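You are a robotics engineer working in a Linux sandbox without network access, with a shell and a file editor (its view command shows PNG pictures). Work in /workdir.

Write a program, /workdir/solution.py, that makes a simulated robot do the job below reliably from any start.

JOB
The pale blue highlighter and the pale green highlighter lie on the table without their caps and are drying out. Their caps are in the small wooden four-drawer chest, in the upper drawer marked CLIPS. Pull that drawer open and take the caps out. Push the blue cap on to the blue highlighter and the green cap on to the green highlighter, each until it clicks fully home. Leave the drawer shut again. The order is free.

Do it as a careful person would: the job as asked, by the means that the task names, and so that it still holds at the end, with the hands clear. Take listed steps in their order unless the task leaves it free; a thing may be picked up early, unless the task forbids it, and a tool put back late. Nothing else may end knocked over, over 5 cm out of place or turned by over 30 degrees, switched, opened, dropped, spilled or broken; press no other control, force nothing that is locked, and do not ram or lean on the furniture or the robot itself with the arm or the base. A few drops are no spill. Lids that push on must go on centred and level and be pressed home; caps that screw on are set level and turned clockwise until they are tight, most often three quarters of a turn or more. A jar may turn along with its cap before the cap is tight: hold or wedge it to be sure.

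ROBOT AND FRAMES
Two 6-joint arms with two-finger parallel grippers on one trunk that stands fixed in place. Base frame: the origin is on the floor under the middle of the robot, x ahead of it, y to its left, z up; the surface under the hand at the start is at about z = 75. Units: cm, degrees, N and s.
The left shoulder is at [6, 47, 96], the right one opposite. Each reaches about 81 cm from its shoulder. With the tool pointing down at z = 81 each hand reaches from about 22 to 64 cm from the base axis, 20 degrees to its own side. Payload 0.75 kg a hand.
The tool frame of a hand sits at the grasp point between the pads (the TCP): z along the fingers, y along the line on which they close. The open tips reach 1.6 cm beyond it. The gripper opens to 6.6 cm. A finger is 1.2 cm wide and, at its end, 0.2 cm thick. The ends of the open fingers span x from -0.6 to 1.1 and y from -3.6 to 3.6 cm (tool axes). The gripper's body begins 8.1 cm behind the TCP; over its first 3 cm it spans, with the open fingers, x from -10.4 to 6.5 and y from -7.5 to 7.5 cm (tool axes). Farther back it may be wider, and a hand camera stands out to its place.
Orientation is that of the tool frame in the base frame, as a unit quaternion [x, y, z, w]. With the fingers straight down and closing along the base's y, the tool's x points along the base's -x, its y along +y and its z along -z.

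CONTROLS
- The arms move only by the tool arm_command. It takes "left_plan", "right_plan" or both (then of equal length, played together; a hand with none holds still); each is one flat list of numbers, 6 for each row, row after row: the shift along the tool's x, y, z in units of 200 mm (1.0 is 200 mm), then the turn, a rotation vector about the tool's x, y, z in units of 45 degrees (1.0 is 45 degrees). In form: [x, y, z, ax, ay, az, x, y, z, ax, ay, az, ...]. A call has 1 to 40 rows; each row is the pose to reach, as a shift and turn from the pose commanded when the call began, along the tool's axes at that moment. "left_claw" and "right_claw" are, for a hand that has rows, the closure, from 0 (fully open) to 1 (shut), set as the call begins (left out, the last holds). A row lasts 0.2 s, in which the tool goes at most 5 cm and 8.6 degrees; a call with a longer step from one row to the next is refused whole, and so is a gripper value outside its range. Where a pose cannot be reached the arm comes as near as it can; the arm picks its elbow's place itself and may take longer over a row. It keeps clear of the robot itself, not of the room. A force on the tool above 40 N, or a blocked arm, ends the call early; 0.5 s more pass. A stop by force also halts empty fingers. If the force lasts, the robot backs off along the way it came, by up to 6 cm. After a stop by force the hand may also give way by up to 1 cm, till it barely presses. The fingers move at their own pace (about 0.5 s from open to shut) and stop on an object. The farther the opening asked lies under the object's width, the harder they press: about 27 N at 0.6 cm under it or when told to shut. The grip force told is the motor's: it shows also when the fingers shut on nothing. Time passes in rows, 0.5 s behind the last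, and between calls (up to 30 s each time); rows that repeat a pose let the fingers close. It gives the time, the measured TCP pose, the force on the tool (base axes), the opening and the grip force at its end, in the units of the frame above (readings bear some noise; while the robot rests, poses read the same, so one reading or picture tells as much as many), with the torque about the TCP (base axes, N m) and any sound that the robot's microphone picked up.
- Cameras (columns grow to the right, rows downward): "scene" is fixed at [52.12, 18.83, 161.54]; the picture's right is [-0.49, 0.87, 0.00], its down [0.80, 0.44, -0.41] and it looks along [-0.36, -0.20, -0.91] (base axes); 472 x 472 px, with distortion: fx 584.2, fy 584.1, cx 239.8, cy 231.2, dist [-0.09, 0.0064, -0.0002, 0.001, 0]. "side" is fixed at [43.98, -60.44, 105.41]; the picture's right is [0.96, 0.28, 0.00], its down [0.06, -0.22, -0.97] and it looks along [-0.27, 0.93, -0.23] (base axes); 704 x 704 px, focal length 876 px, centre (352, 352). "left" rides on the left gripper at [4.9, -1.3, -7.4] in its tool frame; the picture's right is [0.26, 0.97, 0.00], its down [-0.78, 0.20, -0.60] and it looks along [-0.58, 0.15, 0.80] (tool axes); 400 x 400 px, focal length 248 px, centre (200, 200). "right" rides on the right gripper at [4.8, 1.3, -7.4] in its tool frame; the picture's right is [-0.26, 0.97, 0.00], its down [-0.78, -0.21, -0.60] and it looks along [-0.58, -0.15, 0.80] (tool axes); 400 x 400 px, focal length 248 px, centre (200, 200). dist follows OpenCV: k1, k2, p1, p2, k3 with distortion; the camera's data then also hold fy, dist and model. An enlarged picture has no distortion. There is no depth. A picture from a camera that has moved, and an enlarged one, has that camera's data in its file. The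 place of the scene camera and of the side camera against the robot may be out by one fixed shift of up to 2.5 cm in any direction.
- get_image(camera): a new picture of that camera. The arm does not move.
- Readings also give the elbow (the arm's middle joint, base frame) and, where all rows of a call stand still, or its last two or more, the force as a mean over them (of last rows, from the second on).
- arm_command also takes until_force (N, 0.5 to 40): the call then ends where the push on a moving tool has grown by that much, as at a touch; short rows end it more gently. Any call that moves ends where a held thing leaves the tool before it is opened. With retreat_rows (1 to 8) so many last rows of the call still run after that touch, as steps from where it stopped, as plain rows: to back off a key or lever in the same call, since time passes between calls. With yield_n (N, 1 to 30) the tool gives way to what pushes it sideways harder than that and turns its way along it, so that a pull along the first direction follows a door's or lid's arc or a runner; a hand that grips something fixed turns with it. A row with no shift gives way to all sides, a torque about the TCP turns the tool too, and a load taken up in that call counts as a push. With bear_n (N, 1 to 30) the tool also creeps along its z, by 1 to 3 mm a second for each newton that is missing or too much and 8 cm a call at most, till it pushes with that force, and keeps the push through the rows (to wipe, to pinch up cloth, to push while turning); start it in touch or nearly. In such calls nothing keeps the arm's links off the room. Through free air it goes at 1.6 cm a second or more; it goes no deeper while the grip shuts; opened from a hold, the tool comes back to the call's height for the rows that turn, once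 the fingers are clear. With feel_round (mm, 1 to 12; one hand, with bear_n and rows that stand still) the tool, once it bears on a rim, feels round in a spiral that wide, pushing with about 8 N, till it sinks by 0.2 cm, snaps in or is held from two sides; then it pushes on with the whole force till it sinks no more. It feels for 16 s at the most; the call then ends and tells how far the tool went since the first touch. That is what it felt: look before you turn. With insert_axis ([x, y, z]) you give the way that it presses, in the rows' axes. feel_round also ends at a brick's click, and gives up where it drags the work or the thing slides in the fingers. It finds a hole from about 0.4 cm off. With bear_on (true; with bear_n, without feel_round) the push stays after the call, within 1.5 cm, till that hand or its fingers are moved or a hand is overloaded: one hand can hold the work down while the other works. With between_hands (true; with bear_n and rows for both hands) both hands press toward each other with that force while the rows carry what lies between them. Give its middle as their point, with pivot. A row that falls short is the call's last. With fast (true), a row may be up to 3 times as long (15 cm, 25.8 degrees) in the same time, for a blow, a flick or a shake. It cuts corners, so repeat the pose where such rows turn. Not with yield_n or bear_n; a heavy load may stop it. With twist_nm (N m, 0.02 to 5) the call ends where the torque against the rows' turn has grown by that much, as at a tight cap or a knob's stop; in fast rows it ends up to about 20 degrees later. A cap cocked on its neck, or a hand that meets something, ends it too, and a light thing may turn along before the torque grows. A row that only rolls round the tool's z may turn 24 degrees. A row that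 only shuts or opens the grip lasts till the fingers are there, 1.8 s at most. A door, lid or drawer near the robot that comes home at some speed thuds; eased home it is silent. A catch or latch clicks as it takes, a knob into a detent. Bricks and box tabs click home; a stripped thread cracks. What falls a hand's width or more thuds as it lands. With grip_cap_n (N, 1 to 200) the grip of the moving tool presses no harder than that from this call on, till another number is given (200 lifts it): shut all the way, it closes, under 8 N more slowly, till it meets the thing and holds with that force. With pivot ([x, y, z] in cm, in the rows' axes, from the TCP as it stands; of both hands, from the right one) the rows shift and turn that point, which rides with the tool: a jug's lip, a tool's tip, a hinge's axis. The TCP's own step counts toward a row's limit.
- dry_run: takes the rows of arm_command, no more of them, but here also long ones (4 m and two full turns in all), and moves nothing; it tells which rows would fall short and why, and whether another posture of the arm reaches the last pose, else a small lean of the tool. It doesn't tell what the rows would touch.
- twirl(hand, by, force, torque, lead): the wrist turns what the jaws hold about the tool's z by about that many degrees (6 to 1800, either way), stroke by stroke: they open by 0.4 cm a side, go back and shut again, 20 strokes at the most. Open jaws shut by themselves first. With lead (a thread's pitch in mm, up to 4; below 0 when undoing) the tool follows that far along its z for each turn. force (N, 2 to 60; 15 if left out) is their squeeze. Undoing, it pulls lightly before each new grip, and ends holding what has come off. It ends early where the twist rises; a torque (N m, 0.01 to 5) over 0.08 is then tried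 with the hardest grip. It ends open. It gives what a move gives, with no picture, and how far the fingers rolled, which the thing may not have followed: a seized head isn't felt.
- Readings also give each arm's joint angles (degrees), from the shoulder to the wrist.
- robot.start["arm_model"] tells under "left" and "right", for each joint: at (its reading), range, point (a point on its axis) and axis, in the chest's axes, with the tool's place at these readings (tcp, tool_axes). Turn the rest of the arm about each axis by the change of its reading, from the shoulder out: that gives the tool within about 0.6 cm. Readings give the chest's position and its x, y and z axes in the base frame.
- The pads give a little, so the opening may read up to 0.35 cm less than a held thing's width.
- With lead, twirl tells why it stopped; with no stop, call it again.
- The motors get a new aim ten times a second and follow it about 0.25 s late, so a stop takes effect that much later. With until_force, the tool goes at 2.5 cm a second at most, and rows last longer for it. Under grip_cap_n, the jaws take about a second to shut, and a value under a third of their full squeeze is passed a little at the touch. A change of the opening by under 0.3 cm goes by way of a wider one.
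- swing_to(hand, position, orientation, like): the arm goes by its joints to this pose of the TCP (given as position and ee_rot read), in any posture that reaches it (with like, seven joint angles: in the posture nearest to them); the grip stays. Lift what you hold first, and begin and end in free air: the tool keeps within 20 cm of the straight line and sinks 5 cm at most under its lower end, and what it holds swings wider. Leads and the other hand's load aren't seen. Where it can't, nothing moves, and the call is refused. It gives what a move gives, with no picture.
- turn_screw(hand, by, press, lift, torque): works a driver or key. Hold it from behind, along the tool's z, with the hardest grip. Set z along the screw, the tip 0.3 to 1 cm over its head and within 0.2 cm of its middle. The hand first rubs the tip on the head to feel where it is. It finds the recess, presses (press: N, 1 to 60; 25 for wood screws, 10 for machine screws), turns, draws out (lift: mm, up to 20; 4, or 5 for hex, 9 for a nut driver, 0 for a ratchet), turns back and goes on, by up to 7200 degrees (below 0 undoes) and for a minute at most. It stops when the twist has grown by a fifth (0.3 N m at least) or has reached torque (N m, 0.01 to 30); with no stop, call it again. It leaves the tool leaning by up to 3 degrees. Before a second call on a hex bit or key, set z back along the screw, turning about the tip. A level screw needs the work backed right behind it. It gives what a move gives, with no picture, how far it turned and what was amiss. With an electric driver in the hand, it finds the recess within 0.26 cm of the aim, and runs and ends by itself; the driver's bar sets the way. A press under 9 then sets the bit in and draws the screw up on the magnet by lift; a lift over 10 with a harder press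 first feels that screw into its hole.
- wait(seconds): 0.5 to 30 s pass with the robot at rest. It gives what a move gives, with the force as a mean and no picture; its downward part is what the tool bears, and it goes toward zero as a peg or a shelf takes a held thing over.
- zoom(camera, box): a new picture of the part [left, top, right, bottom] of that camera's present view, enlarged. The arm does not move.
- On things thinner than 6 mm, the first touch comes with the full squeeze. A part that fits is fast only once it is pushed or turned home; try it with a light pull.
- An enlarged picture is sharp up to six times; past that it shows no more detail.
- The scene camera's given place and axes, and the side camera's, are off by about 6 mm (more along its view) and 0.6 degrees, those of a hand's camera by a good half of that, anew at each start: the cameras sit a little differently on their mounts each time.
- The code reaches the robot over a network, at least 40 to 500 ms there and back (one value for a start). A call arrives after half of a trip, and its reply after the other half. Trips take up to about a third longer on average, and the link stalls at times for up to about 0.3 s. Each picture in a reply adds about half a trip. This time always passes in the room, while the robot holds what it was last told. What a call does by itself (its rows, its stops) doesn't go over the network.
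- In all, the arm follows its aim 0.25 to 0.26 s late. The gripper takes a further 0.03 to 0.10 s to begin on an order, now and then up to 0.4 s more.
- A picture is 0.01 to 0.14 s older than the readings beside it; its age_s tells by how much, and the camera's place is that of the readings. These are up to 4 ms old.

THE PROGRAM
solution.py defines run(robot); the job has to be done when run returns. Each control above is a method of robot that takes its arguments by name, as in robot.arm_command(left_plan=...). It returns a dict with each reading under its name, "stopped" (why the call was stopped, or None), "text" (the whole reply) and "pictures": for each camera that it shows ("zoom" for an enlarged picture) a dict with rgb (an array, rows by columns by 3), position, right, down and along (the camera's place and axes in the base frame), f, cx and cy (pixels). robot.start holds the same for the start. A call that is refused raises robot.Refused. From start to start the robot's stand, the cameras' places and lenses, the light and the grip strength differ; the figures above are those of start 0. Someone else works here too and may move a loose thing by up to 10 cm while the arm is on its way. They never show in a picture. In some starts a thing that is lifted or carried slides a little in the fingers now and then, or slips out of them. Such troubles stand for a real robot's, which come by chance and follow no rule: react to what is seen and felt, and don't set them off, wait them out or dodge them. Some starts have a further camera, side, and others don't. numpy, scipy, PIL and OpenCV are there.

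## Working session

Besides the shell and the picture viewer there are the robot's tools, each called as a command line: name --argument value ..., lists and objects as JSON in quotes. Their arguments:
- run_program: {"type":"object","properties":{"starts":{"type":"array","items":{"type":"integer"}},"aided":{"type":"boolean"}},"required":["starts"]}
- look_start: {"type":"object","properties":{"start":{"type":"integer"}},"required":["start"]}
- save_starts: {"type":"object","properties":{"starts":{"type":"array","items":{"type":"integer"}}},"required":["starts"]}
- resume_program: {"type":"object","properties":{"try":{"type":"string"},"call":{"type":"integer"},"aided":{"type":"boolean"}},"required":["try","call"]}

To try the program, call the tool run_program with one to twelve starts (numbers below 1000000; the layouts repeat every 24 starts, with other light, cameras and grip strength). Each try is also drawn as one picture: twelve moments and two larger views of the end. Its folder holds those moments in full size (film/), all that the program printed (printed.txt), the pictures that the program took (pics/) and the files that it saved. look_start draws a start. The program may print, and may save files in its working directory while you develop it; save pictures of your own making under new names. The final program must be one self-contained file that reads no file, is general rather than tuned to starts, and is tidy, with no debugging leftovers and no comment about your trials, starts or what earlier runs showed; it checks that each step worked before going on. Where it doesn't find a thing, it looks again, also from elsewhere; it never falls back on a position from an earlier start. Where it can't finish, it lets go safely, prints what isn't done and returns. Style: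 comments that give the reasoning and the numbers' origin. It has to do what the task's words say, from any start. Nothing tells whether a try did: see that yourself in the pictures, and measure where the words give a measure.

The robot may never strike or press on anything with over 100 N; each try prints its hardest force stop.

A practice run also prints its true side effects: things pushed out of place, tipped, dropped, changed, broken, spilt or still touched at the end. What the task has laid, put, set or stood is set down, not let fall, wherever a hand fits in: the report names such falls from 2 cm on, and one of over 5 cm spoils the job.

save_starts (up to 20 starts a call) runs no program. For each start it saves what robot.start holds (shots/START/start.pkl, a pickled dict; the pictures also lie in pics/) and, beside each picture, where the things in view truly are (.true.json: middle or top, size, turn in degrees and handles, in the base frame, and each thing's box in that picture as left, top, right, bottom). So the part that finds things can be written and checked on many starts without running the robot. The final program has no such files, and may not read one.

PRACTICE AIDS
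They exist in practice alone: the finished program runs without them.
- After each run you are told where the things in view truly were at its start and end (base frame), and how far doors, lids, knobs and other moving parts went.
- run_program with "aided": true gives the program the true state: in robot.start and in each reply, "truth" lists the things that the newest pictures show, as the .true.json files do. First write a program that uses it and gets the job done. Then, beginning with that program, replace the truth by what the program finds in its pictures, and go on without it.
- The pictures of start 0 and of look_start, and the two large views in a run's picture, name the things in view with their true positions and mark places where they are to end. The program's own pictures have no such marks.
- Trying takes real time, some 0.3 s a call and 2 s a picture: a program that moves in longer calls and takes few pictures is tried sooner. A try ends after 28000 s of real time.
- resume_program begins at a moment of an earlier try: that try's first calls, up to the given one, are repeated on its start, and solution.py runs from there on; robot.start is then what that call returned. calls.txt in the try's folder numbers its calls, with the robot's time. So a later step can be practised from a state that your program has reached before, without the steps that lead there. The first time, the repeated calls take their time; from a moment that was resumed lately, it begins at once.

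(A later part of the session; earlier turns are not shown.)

View /workdir/runs/039_start222/film.png

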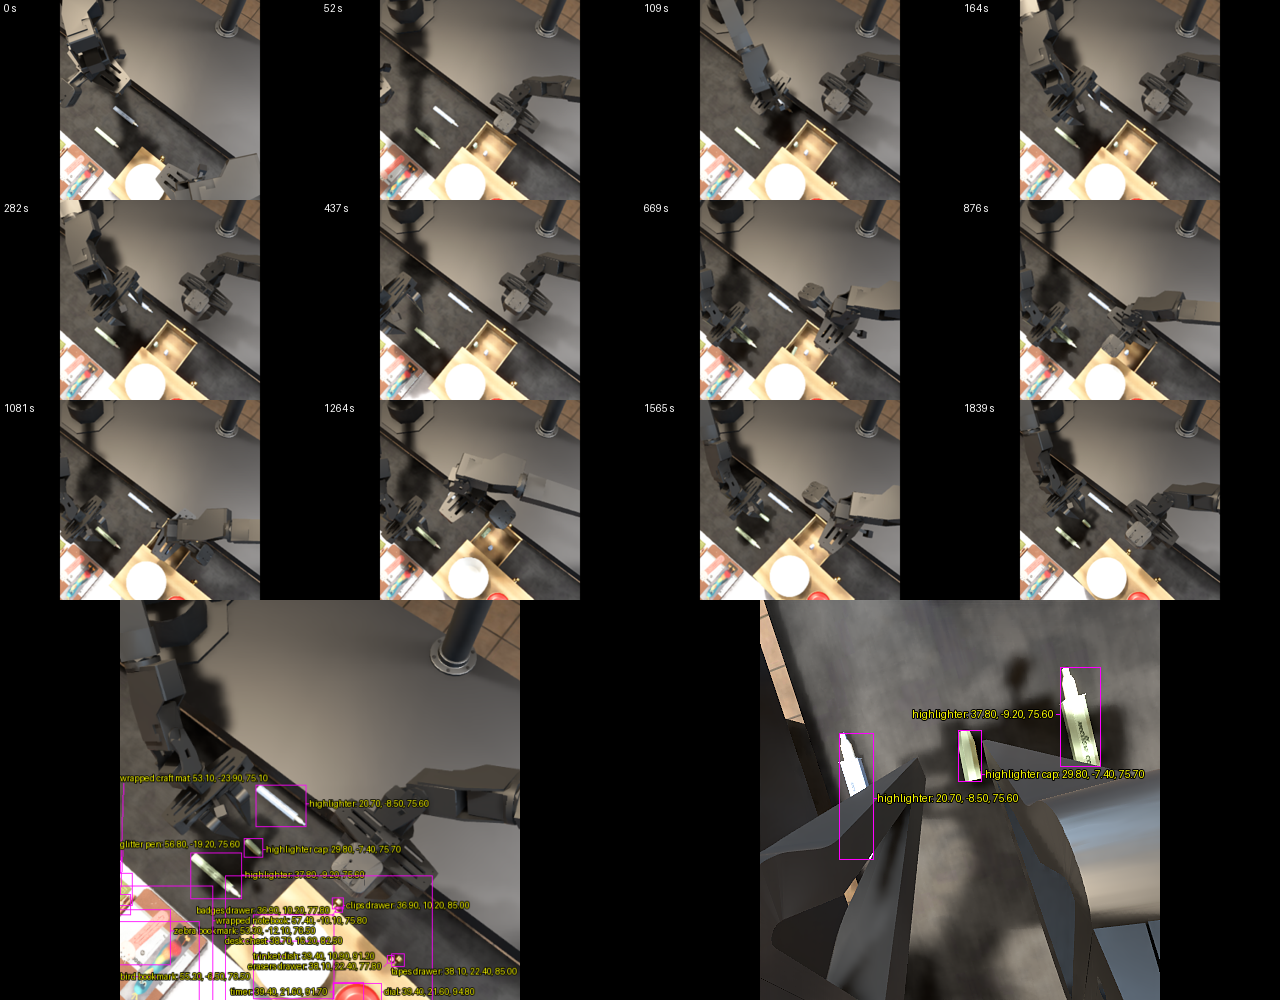

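```bash
cd /workdir; cmp solution.py dev/final_036.py && echo same; wc -l dev/*.py | tail -30; ls runs | tail -12; cat dev/d.sh; cat dev/s.sh
```

```text
same
    15 dev/t43.py
    14 dev/t44.py
    15 dev/t45.py
    15 dev/t46.py
    15 dev/t47.py
    15 dev/t48.py
    18 dev/t49.py
     5 dev/t49b.py
    25 dev/t5.py
     5 dev/t50.py
    29 dev/t51.py
    11 dev/t52.py
     3 dev/t53.py
    20 dev/t6.py
    14 dev/t60.py
    14 dev/t61.py
     5 dev/t62.py
     9 dev/t63.py
    24 dev/t7.py
    14 dev/t70.py
    18 dev/t8.py
    27 dev/t80.py
    42 dev/t81.py
    23 dev/t82.py
    22 dev/t83.py
    32 dev/t84.py
    15 dev/t9.py
     6 dev/tr.py
    26 dev/viz.py
  7476 total
038_start216
038_start217
038_start218
038_start219
039_start210
039_start214
039_start215
039_start220
039_start221
039_start222
039_start223
039_start224
#!/bin/bash
# usage: d.sh run [first line] [last line] [width]
sed -n "${2:-1},${3:-9999}p" /workdir/runs/$1/dbg.txt | sed 's/np.float64//g; s/np.float32//g; s/np.int64//g; s/  */ /g; s/\(TROUBLE[^[]*\)\[\[.*/\1/' | cut -c1-${4:-170}
#!/bin/bash
# short account of each start of a run
for d in /workdir/runs/$1_*; do echo "== $(basename $d) $(tail -1 $d/calls.txt)"; grep -h "TROUBLE\|STOP\|SOUND\|Error\|laid" $d/dbg.txt | sed 's/  */ /g' | cut -c1-${2:-230}; done
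```

```bash
cd /workdir; cat dev/p5_plan.py
```

```text
# ---------------------------------------------------------------- room for the hands

BODY = box((-10.4, 6.5), (-7.5, 7.5), (-11.1, -8.1))  # the gripper's body, as the robot's data give it
CAMERA = box((3, 7), (-3, 3), (-9.4, -5.6))
WRIST = box((-4.5, 4.5), (-4.5, 4.5), (-26, -11))
FINGERS = box((-2.2, 2.2), (-3.5, 3.5), (-8.1, -2.5)), box((-1, 1.5), (-2, 2), (-2.5, 1.6))  # holding a pen or cap
STAND = pose(), box((-50, 17.5), (-100, 100), (0, 85))  # the plate that bears the arms, and 1.5 cm for their error


def spread_over(shape, count=5):
    return box(*np.linspace(np.vstack(shape).min(0), np.vstack(shape).max(0), count).T)


def hand_points(opening):
    """Points all over a hand, in the tool frame; close together on the fingers, which go into tight places."""
    points = [spread_over([BODY], 6), spread_over([CAMERA], 3), spread_over([WRIST], 4)]
    for part in fingers(opening):
        for solid in part:
            levels = solid.reshape(-1, 4, 3)
            rings = np.concatenate([np.linspace(a, b, 8) for a, b in zip(levels, levels[1:])])
            points += [rings.reshape(-1, 3), (rings[:, 1] + rings[:, 3]) / 2]
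    return np.vstack(points)


def room(tools, points, obstacles):
    """The least distance of points that ride with any of these poses from obstacles, given as (frame, box)."""
    points, least = np.vstack([carry(tool, points) for tool in tools]), np.inf
    for frame, solid in obstacles:
        local = carry(inverse(frame), points)
        beyond = np.maximum(solid.min(0) - local, local - solid.max(0))
        least = min(least, (np.linalg.norm(np.maximum(beyond, 0), axis=1) + np.minimum(beyond.max(1), 0)).min())
    return least


def hand_boxes(tool):
    return [(tool, part) for part in (BODY, CAMERA, WRIST, *FINGERS)]


def furniture(chest, column, out):
    """The chest and its drawer, as obstacles."""
    lower_knobs, knob = box((-2, 0), (-7, 7), (2.5, 4)), box((-2, 0), (-0.75, 0.75), (9.7, 11.3))
    on_top = box((2, 15), (-12.5, 12.5), (0, 17.5)), box((4.3, 15), (-12.5, 12.5), (0, 21))  # for what stands there
    walls = [box((0, 12), (5.1 * side, 5.5 * side), (7.8, 13.5)) for side in (-1, 1)]
    underside = box((0, 12), (-5.5, 5.5), (7.4, 7.6))  # not the floor itself, which the soft arm may brush
    drawer = chest @ pose((-out, column, 0))
    return ([(chest, part) for part in (CHEST, lower_knobs, *on_top)]
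            + [(drawer, part) for part in (FRONT, knob, underside, *walls)])


def table(height):
    return pose(), box((-100, 200), (-200, 200), (0, height))


def tips_at(point, axes):
    return pose(point - axes @ TIP, axes)


def vantage(arm, target, distance, axes):
    """The pose from which the camera sees the target at that distance, just over the gap between the fingers."""
    camera = arm.mount[:3, 3]
    return pose(target - axes @ (camera + distance * unit(TIP + X - camera)), axes)


def grips(thing, for_joining):
    """Ways to take a thing, each as the hand's pose, the width between the pads, and how good it is in itself, which
    is reckoned in cm of room that it is worth."""
    frame = thing.frame
    if upright(frame):
        for spin, lean, roll in box(range(0, 360, 90), (20, 15, 25), (0, -6, 6, -10, 10, -14, 14, -18, 18)):
            axes = frame[:3, :3] @ turn(X * 180 * (frame[2, 2] > 0)) @ turn(Z * spin)
            # Held a little off its middle, a cap close to a wall leaves the fingers more room. So does a roll, but
            # then the pads swing the cap's foot over the floor as they shut.
            tool = tips_at(thing.middle + 0.15 * axes[:, 0], axes @ turn(X * roll) @ turn(-Y * lean))
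            worth = 0.2 * tool[1, 0] - 0.2 * (spin % 180 > 0) - 0.02 * abs(roll) - 0.004 * abs(lean - 20)
            yield tool, THIN if spin % 180 else WIDE, worth
        return
    # For the joining, the end that is to meet the other hand goes to the camera's side of the fingers, where it can
    # be seen, and the hand leans away from it, so that the two cameras stay apart.
    short, rolls = thing.shape is CAP, (0, -10, 10, -20, 20)
    if for_joining:
        spots, spins, leans = (0.7 if short else -1.6,), (0,), (30, 20)
    else:
        spots = middle_of(thing.shape)[2] + np.array([0] if short else [0, -3.2, 3])
        spins, leans, rolls = (0, 180), (0, 15, -15, 30, -30), rolls + (-30, 30)
        if short:  # in the drawer the hand must keep square; it takes a cap by its ends, or askew for the pads to turn
            spins = [spin + skew for spin in spins for skew in (0, 90, -15, 15, -30, 30)]
    for (spin, lean, roll), spot in product(box(spins, leans, rolls), spots):
        axes = turn(Z * (heading(frame[:3, 2]) + spin)) @ turn(X * roll) @ turn(-Y * lean) @ turn(X * 180)
        sine, cosine = np.abs(turn(Z * spin)[[1, 0], 0])
        width = CAP_LENGTH if cosine < 0.5 else (WIDE + 1.2 * sine) / cosine  # a finger is 1.2 cm wide
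        worth = -0.01 * abs(roll) - 0.004 * abs(lean - leans[0]) - 0.4 * sine - 0.05 * abs(spot - spots[0])
        yield tips_at(carry(frame, Z * spot) - Z * 0.3, axes), width, worth


def way_up(tool):
    """The way on which a hand comes and leaves: leaning as it does itself, and so clear of a wall beyond its tips."""
    across = unit(tool[:3, 0] * (1, 1, 0))
    return unit(Z - 0.7 * (tool[:3, 2] @ across) * across)


def squared(frame):
    """A thing's frame in the tool's, once the shut pads have centred it and turned its flats parallel to them."""
    normals = np.array([frame[:3, :3] @ turn(Z * facet)[:, 0] for facet in FACETS] + [frame[:3, 2]])
    across = normals[np.abs(normals[:, 1]).argmax()]
    across = across * np.sign(across[1])
    middle = carry(frame, Z * carry(inverse(frame), TIP)[2])
    return pose(middle * (1, 0, 1), turn(unit(np.cross(across, Y) + 1e-9) * angle(across, Y))) @ pose(-middle) @ frame


def laid_like(frame, goal):
    """The frame of a lying thing once it is at the goal's place and points as that does, resting on the same facet."""
    return pose(goal[:3, 3], turn(Z * (heading(goal[:3, 2]) - heading(frame[:3, 2]))) @ frame[:3, :3])
```

```bash
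cd /workdir; cat dev/p6_task.py | head -330
```

```text
# ---------------------------------------------------------------- the job

COLOURS = ("blue", "green")
OPEN = TRAVEL - 0.7  # with the drawer out by less, the chest leaves no room for a finger behind the caps
END_GRIP = tips_at(Z * 2.3, turn(X * 180) @ turn(-Y * 20))  # on a cap, a centimetre short of the other hand's fingers
END_OPENING = WIDE + 1.9  # nearly a centimetre of play on each side
SHARED = np.array([33, -6, TABLE])  # both arms reach here, and the right one with some choice of grips


class Job:
    """The left hand works the drawer and holds the caps; the right hand holds the pens."""

    # Places on the table to look at, from the chest's foot. The first view takes in all the bare table beside the
    # chest; the others show what the fingers hid, what lies beyond, and the strip before the chest.
    VIEWS = (-0.5, -23), (-8, -17), (-8, -30), (6, -26), (-3, -40), (-3, -54), (-9, -6), (-9, 6), (-9, 18)

    def __init__(self, robot):
        self.robot, self.team = robot, []
        self.team += [Arm(robot, side, self.team) for side in ("left", "right")]
        self.left, self.right = self.team
        self.chest, self.column, self.out = None, -COLUMN, 0.0
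        self.views = []  # poses of the left hand, newest first, each with where the chest was read from there
        self.divide = {"left": -0.07, "right": -0.07}  # the tint between green and blue, for each hand's camera
        self.held = {}  # for each hand that holds something: its shape, and its frame in the tool frame
        self.ready = set()  # the hands whose last grip was one for the joining
        self.origins = {}  # for each hand: how what it holds lay before
        self.bridge = pose()  # turns the right arm's readings into the left's while the hands are together
        self.twist = np.eye(3)  # how the cap is to be turned against the pen: not at all, or half round
        self.colour = None  # the one being worked on
        self.homes = {}  # for each colour: where the pen is to lie in the end, with its cap ending where its nib did
        self.strays = {}  # for each colour whose cap has been disturbed: where on the table it was last, or None
        self.pens = {}  # for each colour whose pen is on the table: how it was last seen
        self.others = []  # what else was on the table at the last look
        self.capped = set()
        self.setbacks, self.chance = 0, np.random.default_rng(1)

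    # ------------------------------------------------------------ getting about

    def other(self, arm):
        return self.team[arm is self.left]

    def obstacles(self):
        return [STAND] + (furniture(self.chest, self.column, self.out) if self.chest is not None else [])

    @property
    def drawer(self):
        return self.chest @ pose((-self.out, self.column, 0))

    def on_table(self, x, y, height=0):
        return carry(self.chest, (x, y, 0)) * (1, 1, 0) + Z * (TABLE + height)

    def holding(self, arm):
        """The frame of what the hand holds, as that arm reads it."""
        return arm.tool @ self.held[arm][1]

    def bringing(self, arm, place):
        """The hand's pose at which what it holds is at that place."""
        return place @ inverse(self.held[arm][1])

    def whim(self):
        """A little chance for the choice among near equals, so that what has failed is not just done over again."""
        return min(self.setbacks, 3) * self.chance.random()

    def check_hands(self):
        lost = [arm for arm in self.held if arm.opening < 0.7]  # the thin way, less what the pads give, is 0.85
        for arm in lost:
            if self.held.pop(arm)[0] is CAP:
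                x, y, _ = carry(inverse(self.drawer), arm.tool[:3, 3])
                self.strays[self.colour] = None if x > -1 and abs(y) < 7 else arm.tool[:3, 3] * (1, 1, 0) + Z * TABLE
        if lost:
            raise Trouble(f"it slipped out of the {lost[0].side} hand")

    def travel(self, arm, goal, opening=None):
        """Goes to the goal, over the top if the straight way passes anything more closely than its ends do."""
        points = hand_points(max(arm.opening, opening or 0))
        if arm in self.held:
            points = np.vstack([points, carry(self.held[arm][1], np.vstack(self.held[arm][0]))])
        if self.chest is not None and room([goal], points, hand_boxes(self.other(arm).tool)) < 0:
            self.park(self.other(arm))
        obstacles = self.obstacles() + [table(TABLE)] + hand_boxes(self.other(arm).tool)
        needed = min(3.0, room([arm.tool, goal], points, obstacles) - 0.3)
        ways = []
        for height in min(arm.tool[2, 3], goal[2, 3]) + np.array([0, 4, 8, 12, 16, 20]):
            raised = [moved(end, Z * (height - end[2, 3])) if end[2, 3] < height else end for end in (arm.tool, goal)]
            stops = [arm.tool, *raised, goal]
            legs = arm.legs(stops[1:])
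            if legs:
                free = room(sum(legs, []), points, obstacles)
                # Turning far, the hand's body swings wide; so the way across must then be well clear.
                far = np.linalg.norm(difference(goal, arm.tool)[3:]) > 40
                swing = room(legs[1], points, self.obstacles()) if far else np.inf
                ways.append((min(free - needed, swing - 3), free, stops))
                if ways[-1][0] > 0:
                    break
        _, free, stops = max(ways, key=lambda way: way[0], default=(0, -np.inf, None))
        dbg("   travel", arm.side, round(needed, 1), [round(way[1], 1) for way in ways])
        if free < min(needed, 0):
            arm.move(arm.tool @ pose(-Z * 5))  # there may be one from farther back
            raise Trouble(f"there is no free way for the {arm.side} arm")
        for stop in [stop for before, stop in zip(stops, stops[1:]) if stop is not before]:
            stopped = arm.move(stop, 2.5, opening, True)["stopped"]
            self.check_hands()
            if stopped:
                raise Trouble(f"the {arm.side} arm was stopped on its way")
            opening = None

    def park(self, arm):
        """Takes the arm off the part of the table where the pens lie, if it is there."""
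        sides = carry(inverse(self.chest) @ arm.tool, np.vstack([BODY, WRIST]))[:, 1]
        if sides.min() < -18 if arm is self.left else sides.max() > -37:
            x, y, z = (-8, -3, 24) if arm is self.left else (-4, -50, 18)
            self.travel(arm, pose(self.on_table(x, y, z), hand_axes(-90, 0)))

    def calibrate(self, arm, places):
        """Learns the camera's place on the hand. The dark fingers need something lighter behind them for that."""
        views = []
        for place in places:
            self.travel(arm, place, 3.0)
            arm.grip(3.0)
            views.append((arm.look(), arm.opening))
            arm.grip(arm.FULL)
            views.append((arm.look(), arm.opening))
            if arm.learn_mount(views):
                return
        raise Trouble(f"the {arm.side} camera does not show its fingers clearly")

    # ------------------------------------------------------------ the drawer

    def see_chest(self, play=0.02):
        """Updates the chest's place from a new picture, and tells whether it was near where it was expected."""
        picture, tool = self.left.look(), self.left.tool
        # The arm's error changes with its posture, so the best guess is the newest one from about this pose.
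        _, chest = min(self.views, default=(None, self.chest),
                       key=lambda view: np.linalg.norm(difference(view[0], tool) / (1, 1, 1, 5, 5, 5)) // 3)
        fit = best_of(chest_fits(picture, chest, self.column, self.out, play), 0.9)
        dbg("chest", difference(fit.frames[-1], pose()), round(fit.out, 2), round(fit.overall, 2))
        if fit.overall > 0.7:
            self.chest, self.out = fit.frames[-1], fit.out
            self.views.insert(0, (tool, self.chest))
        return fit.overall > 0.7

    def lose_chest(self):
        self.left.move(self.left.tool @ pose(-Z * 4))
        self.views = []
        raise Trouble("the chest is not where it was")

    def spot(self, place):
        """Looks for the chest from that place, and tells whether it shows."""
        self.travel(self.left, place, self.left.FULL)
        chest = spot_chest(self.left.look())
        if chest is not None:
            self.chest, self.views = chest, []
        return chest is not None

    def look_from_above(self, play, lean, distance=22):
        """Brings the left camera over the open drawer, and tells whether the chest shows from there."""
        axes = turn(Z * heading(self.chest[:3, 0])) @ turn(-Y * lean) @ hand_axes(-90, 0)
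        self.travel(self.left, vantage(self.left, carry(self.drawer, (6, 0, 11)), distance, axes), self.left.FULL)
        return self.see_chest(play)

    def find_chest(self):
        # An open drawer spoils the pattern of the front; but then the chest is known, and cannot have gone far.
        if self.out > 1 and any(self.look_from_above(2.0, *view) for view in ((10, 26), (25, 28), (0, 30))):
            return
        # These views cover the table ahead of the left arm; the second look is from where all the front shows.
        for x, y, yaw in ((24, 16, 0), (24, 2, -10), (24, 32, 15), (34, 16, 0), (26, 6, -35)):
            if (self.spot(pose((x, y, 105), hand_axes(yaw, 28)))
                    and self.spot(pose(self.on_table(-12.6, -1, 27), hand_axes(heading(self.chest[:3, 0]), 32)))
                    and self.see_chest(2.0 if self.out > 1 else 0.02)):
                if self.out > 1:  # its label was read before it was opened
                    return
                labels = [self.chest @ pose((0, column, LABEL_Z)) for column in (-COLUMN, COLUMN)]
                likeness = [word_likeness(self.left.look(carry(at, LABEL * 1.4)), at, "CLIPS") for at in labels]
                dbg("CLIPS", np.array(likeness))
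                if max(likeness) > max(min(likeness) + 0.1, 0.55):
                    self.column = (-COLUMN, COLUMN)[np.argmax(likeness)]
                    return
            self.views = []
        raise Trouble("no chest with an upper drawer marked CLIPS was found")

    def slide_drawer(self, goal):
        """Takes the knob, slides the drawer till it is out by so much, and lets go."""
        left = self.left

        def at_knob(back):  # leaning, so that the fingers, which widen toward the hand, stay off the drawer's front
            return self.drawer @ tips_at((-1.25, 0, KNOB_Z - 0.6), hand_axes(0, 30)) @ pose(-Z * back)

        self.put_back(left)
        if not self.views:
            self.find_chest()
        if self.right.tool[1, 3] > self.on_table(0, -20)[1]:
            self.park(self.right)
        self.travel(left, at_knob(9), 4.5)
        for back, play in ((5, 0.5), (2, 0.1), (0, 0.02)):
            if not self.see_chest(play):
                self.lose_chest()
            left.move(at_knob(back), 1.0)
        if self.see_chest() and np.linalg.norm((at_knob(0) - left.tool)[:3, 3]) > 0.2:
            left.move(at_knob(0))
        left.grip(0)
        if not 0.8 < left.opening < 1.8:  # the knob's head is 1.5 across, and the pads give
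            left.grip(4.5)
            left.move(at_knob(9))
            raise Trouble("the fingers missed the knob")
        way, begin = -unit(self.chest[:3, 0] * (1, 1, 0)), left.tool
        near, beyond = (goal, goal) if goal else (1.0, -0.4)  # it is eased home; the soft arm gives way by 0.4 cm
        if goal or self.out > near:
            left.move(moved(begin, way * (near - self.out)), 0.6)  # 3 cm a second leaves the caps standing
        left.push(way * (beyond - self.out - (left.tool - begin)[:3, 3] @ way), 0.2 if goal else 0.08)
        self.out = float(np.clip(self.out + (left.tool - begin)[:3, 3] @ way, 0, TRAVEL))
        dbg("slid", difference(left.tool, begin), left.opening)
        if not goal:
            left.push(way * 0.3)  # or the opening fingers would scrape along the front
        left.grip(4.5)
        left.move(left.tool @ pose(-Z * 7))
        if not self.see_chest(play=1.0) or abs(self.out - goal) > (1.0 if goal else 0.3):
            raise Trouble("the drawer has not gone all the way")

    def open_drawer(self):
        if not self.views:
            self.find_chest()
        if self.out < OPEN:
            self.slide_drawer(TRAVEL)

    # ------------------------------------------------------------ finding pens and caps

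    def sort(self, arm, things):
        """Names things of one kind by their colours. Two side by side set the divide, whatever the camera's cast."""
        things = [thing for thing in things if np.isfinite(thing.tint)]
        things = sorted(things, key=lambda thing: -thing.seen * thing.share ** 4)[:2]
        tints = [thing.tint for thing in things if thing.share > 0.7]
        if len(tints) == 2 and np.ptp(tints) > 0.08:
            self.divide[arm.side] = np.mean(tints)
        return {COLOURS[int(thing.tint < self.divide[arm.side])]: thing for thing in reversed(things)}

    def look_in_drawer(self, lean):
        left = self.left
        for _ in range(2):  # a hand may have pushed it in a little
            self.open_drawer()
            if not self.look_from_above(0.6, lean):
                self.lose_chest()
            if self.out > OPEN:
                break
        caps = in_drawer(left.look(carry(self.drawer, TRAY)), self.drawer)
        for cap in caps: show(cap.fit, "cap"); dbg("cap", carry(inverse(self.drawer), cap.middle), cap.frame[:3, 2], round(cap.share, 2), round(cap.tint, 2))
        return left, caps

    def looker(self, place):
        return self.left if carry(inverse(self.chest), place)[1] > -14 else self.right

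    def overlook(self, arm, place):
        """A pose from which the camera looks down on the place as steeply as the arm's reach allows; or None."""
        poses = (vantage(arm, place, 33, hand_axes(-90, lean)) for lean in (-25, -10, 5))
        return next(filter(arm.reaches, poses), None)

    def survey(self, arm, place):
        """Finds what lies on the table round that place."""
        overlook, self.others = self.overlook(arm, place), []
        if overlook is None:
            return
        self.park(self.other(arm))
        self.travel(arm, overlook, None if arm in self.held else arm.FULL)
        load = [carry(self.holding(arm), solid) for solid in self.held[arm][0]] if arm in self.held else []
        self.others = on_table(arm.look().without(load))
        for pen in self.others: show(pen.fit, "pen"); dbg("table", arm.side, len(pen.shape), pen.shape is CAP, pen.middle, pen.frame[:3, 2], round(pen.share, 2), pen.seen, round(pen.tint, 2))
        pens = [thing for thing in self.others if thing.shape is not CAP and thing.share > 0.9]
        self.pens.update(self.sort(arm, pens))

    def look_at_table(self, place):
        arm = self.looker(place)
        self.put_back(arm)
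        if arm is self.left and self.out > 1:
            self.slide_drawer(0)  # it hides that part of the table
        self.survey(arm, place)
        return arm, self.others

    def examine(self, arm, cap):
        """The cap turned as an enlarged picture shows it, or None. Only its facets tell how it is turned and which
        end is which; its place is better known from what it rests on."""
        sight = CloseSight(arm.look(cap.middle + cube(2.3)), CAP)
        if upright(cap.frame):
            flips, spins, yaws = (0,), range(0, 180, 20), (-7, 0, 7)
        else:
            flips, spins, yaws = (0, 180), FACETS, range(-40, 41, 5)
        view, tried = toward(sight.picture, cap.middle), []
        for flip, spin in product(flips, spins):
            axes = cap.frame[:3, :3] @ turn(X * flip) @ turn(Z * spin)
            guesses = [pose(cap.middle, turn(Z * yaw) @ axes) @ pose(-middle_of(CAP)) for yaw in yaws]
            guess = sight.sweep(guesses, view, (0.35, 0.35, 1.5), (0.07, 0.07, 0.75))[0]
            tried.append(Seen(sight, guess, [1, 1, 1, 1.5, 1.5, 5], 0.15))
        # A fit that has moved far has taken a shadow for part of the cap. In doubt, it lies as is easiest to take.
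        best = max(tried, key=lambda found: (found.share - 0.03 * np.linalg.norm(found.middle - cap.middle)
                                             + 0.02 * found.frame[1, 2]))
        show(best.fit, "examine"); dbg("examine", best.middle - cap.middle, best.frame[:3, 2], round(heading((inverse(self.chest) @ best.frame)[:3, 0])), np.array([thing.share for thing in tried]))
        if best.share > (0.55 if cap.high else 0.7):  # the drawer's shade takes some edges away
            return Thing(CAP, moved(best.frame, cap.middle - best.middle), cap.tint)
        return None

    def find(self, shape):
        """The thing of that shape in the present colour, and what else lies near it."""
        places = [self.on_table(x, y) for x, y in self.VIEWS]
        last = self.strays.get(self.colour) if shape is CAP else None
        if shape is CAPPED:
            last = carry(self.homes[self.colour], Z * -3)
        if last is not None:  # the left hand has the poorer view, and must shut the drawer first
            places.sort(key=lambda place: np.linalg.norm(place - last) + 8 * (self.looker(place) is self.left))
        looks = [partial(self.look_at_table, place) for place in places]
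        if shape is CAP:
            for lean in (24, 10):
                looks.insert(0 if last is None else 4, partial(self.look_in_drawer, lean))
        for look in looks:
            arm, things = look()
            # Many a small patch on the table nearly fits a cap, so a poor fit counts only where one is expected.
            fitting = [thing for thing in things if thing.shape is shape
                       and (thing.high or thing.share > (0.85 if shape is CAP else 0.8)
                            or shape is CAP and last is not None and np.linalg.norm(thing.middle - last) < 5)]
            found = self.sort(arm, fitting).get(self.colour)
            others, self.others = ([thing for thing in group if thing is not found] for group in (things, self.others))
            if found and shape is CAP:
                if not found.high:
                    self.strays[self.colour] = found.middle
                found = self.examine(arm, found)
            if found:
                return found, others
        raise Trouble(f"the {self.colour} {'cap' if shape is CAP else 'highlighter'} was not found")

    # ------------------------------------------------------------ taking up and setting down
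```

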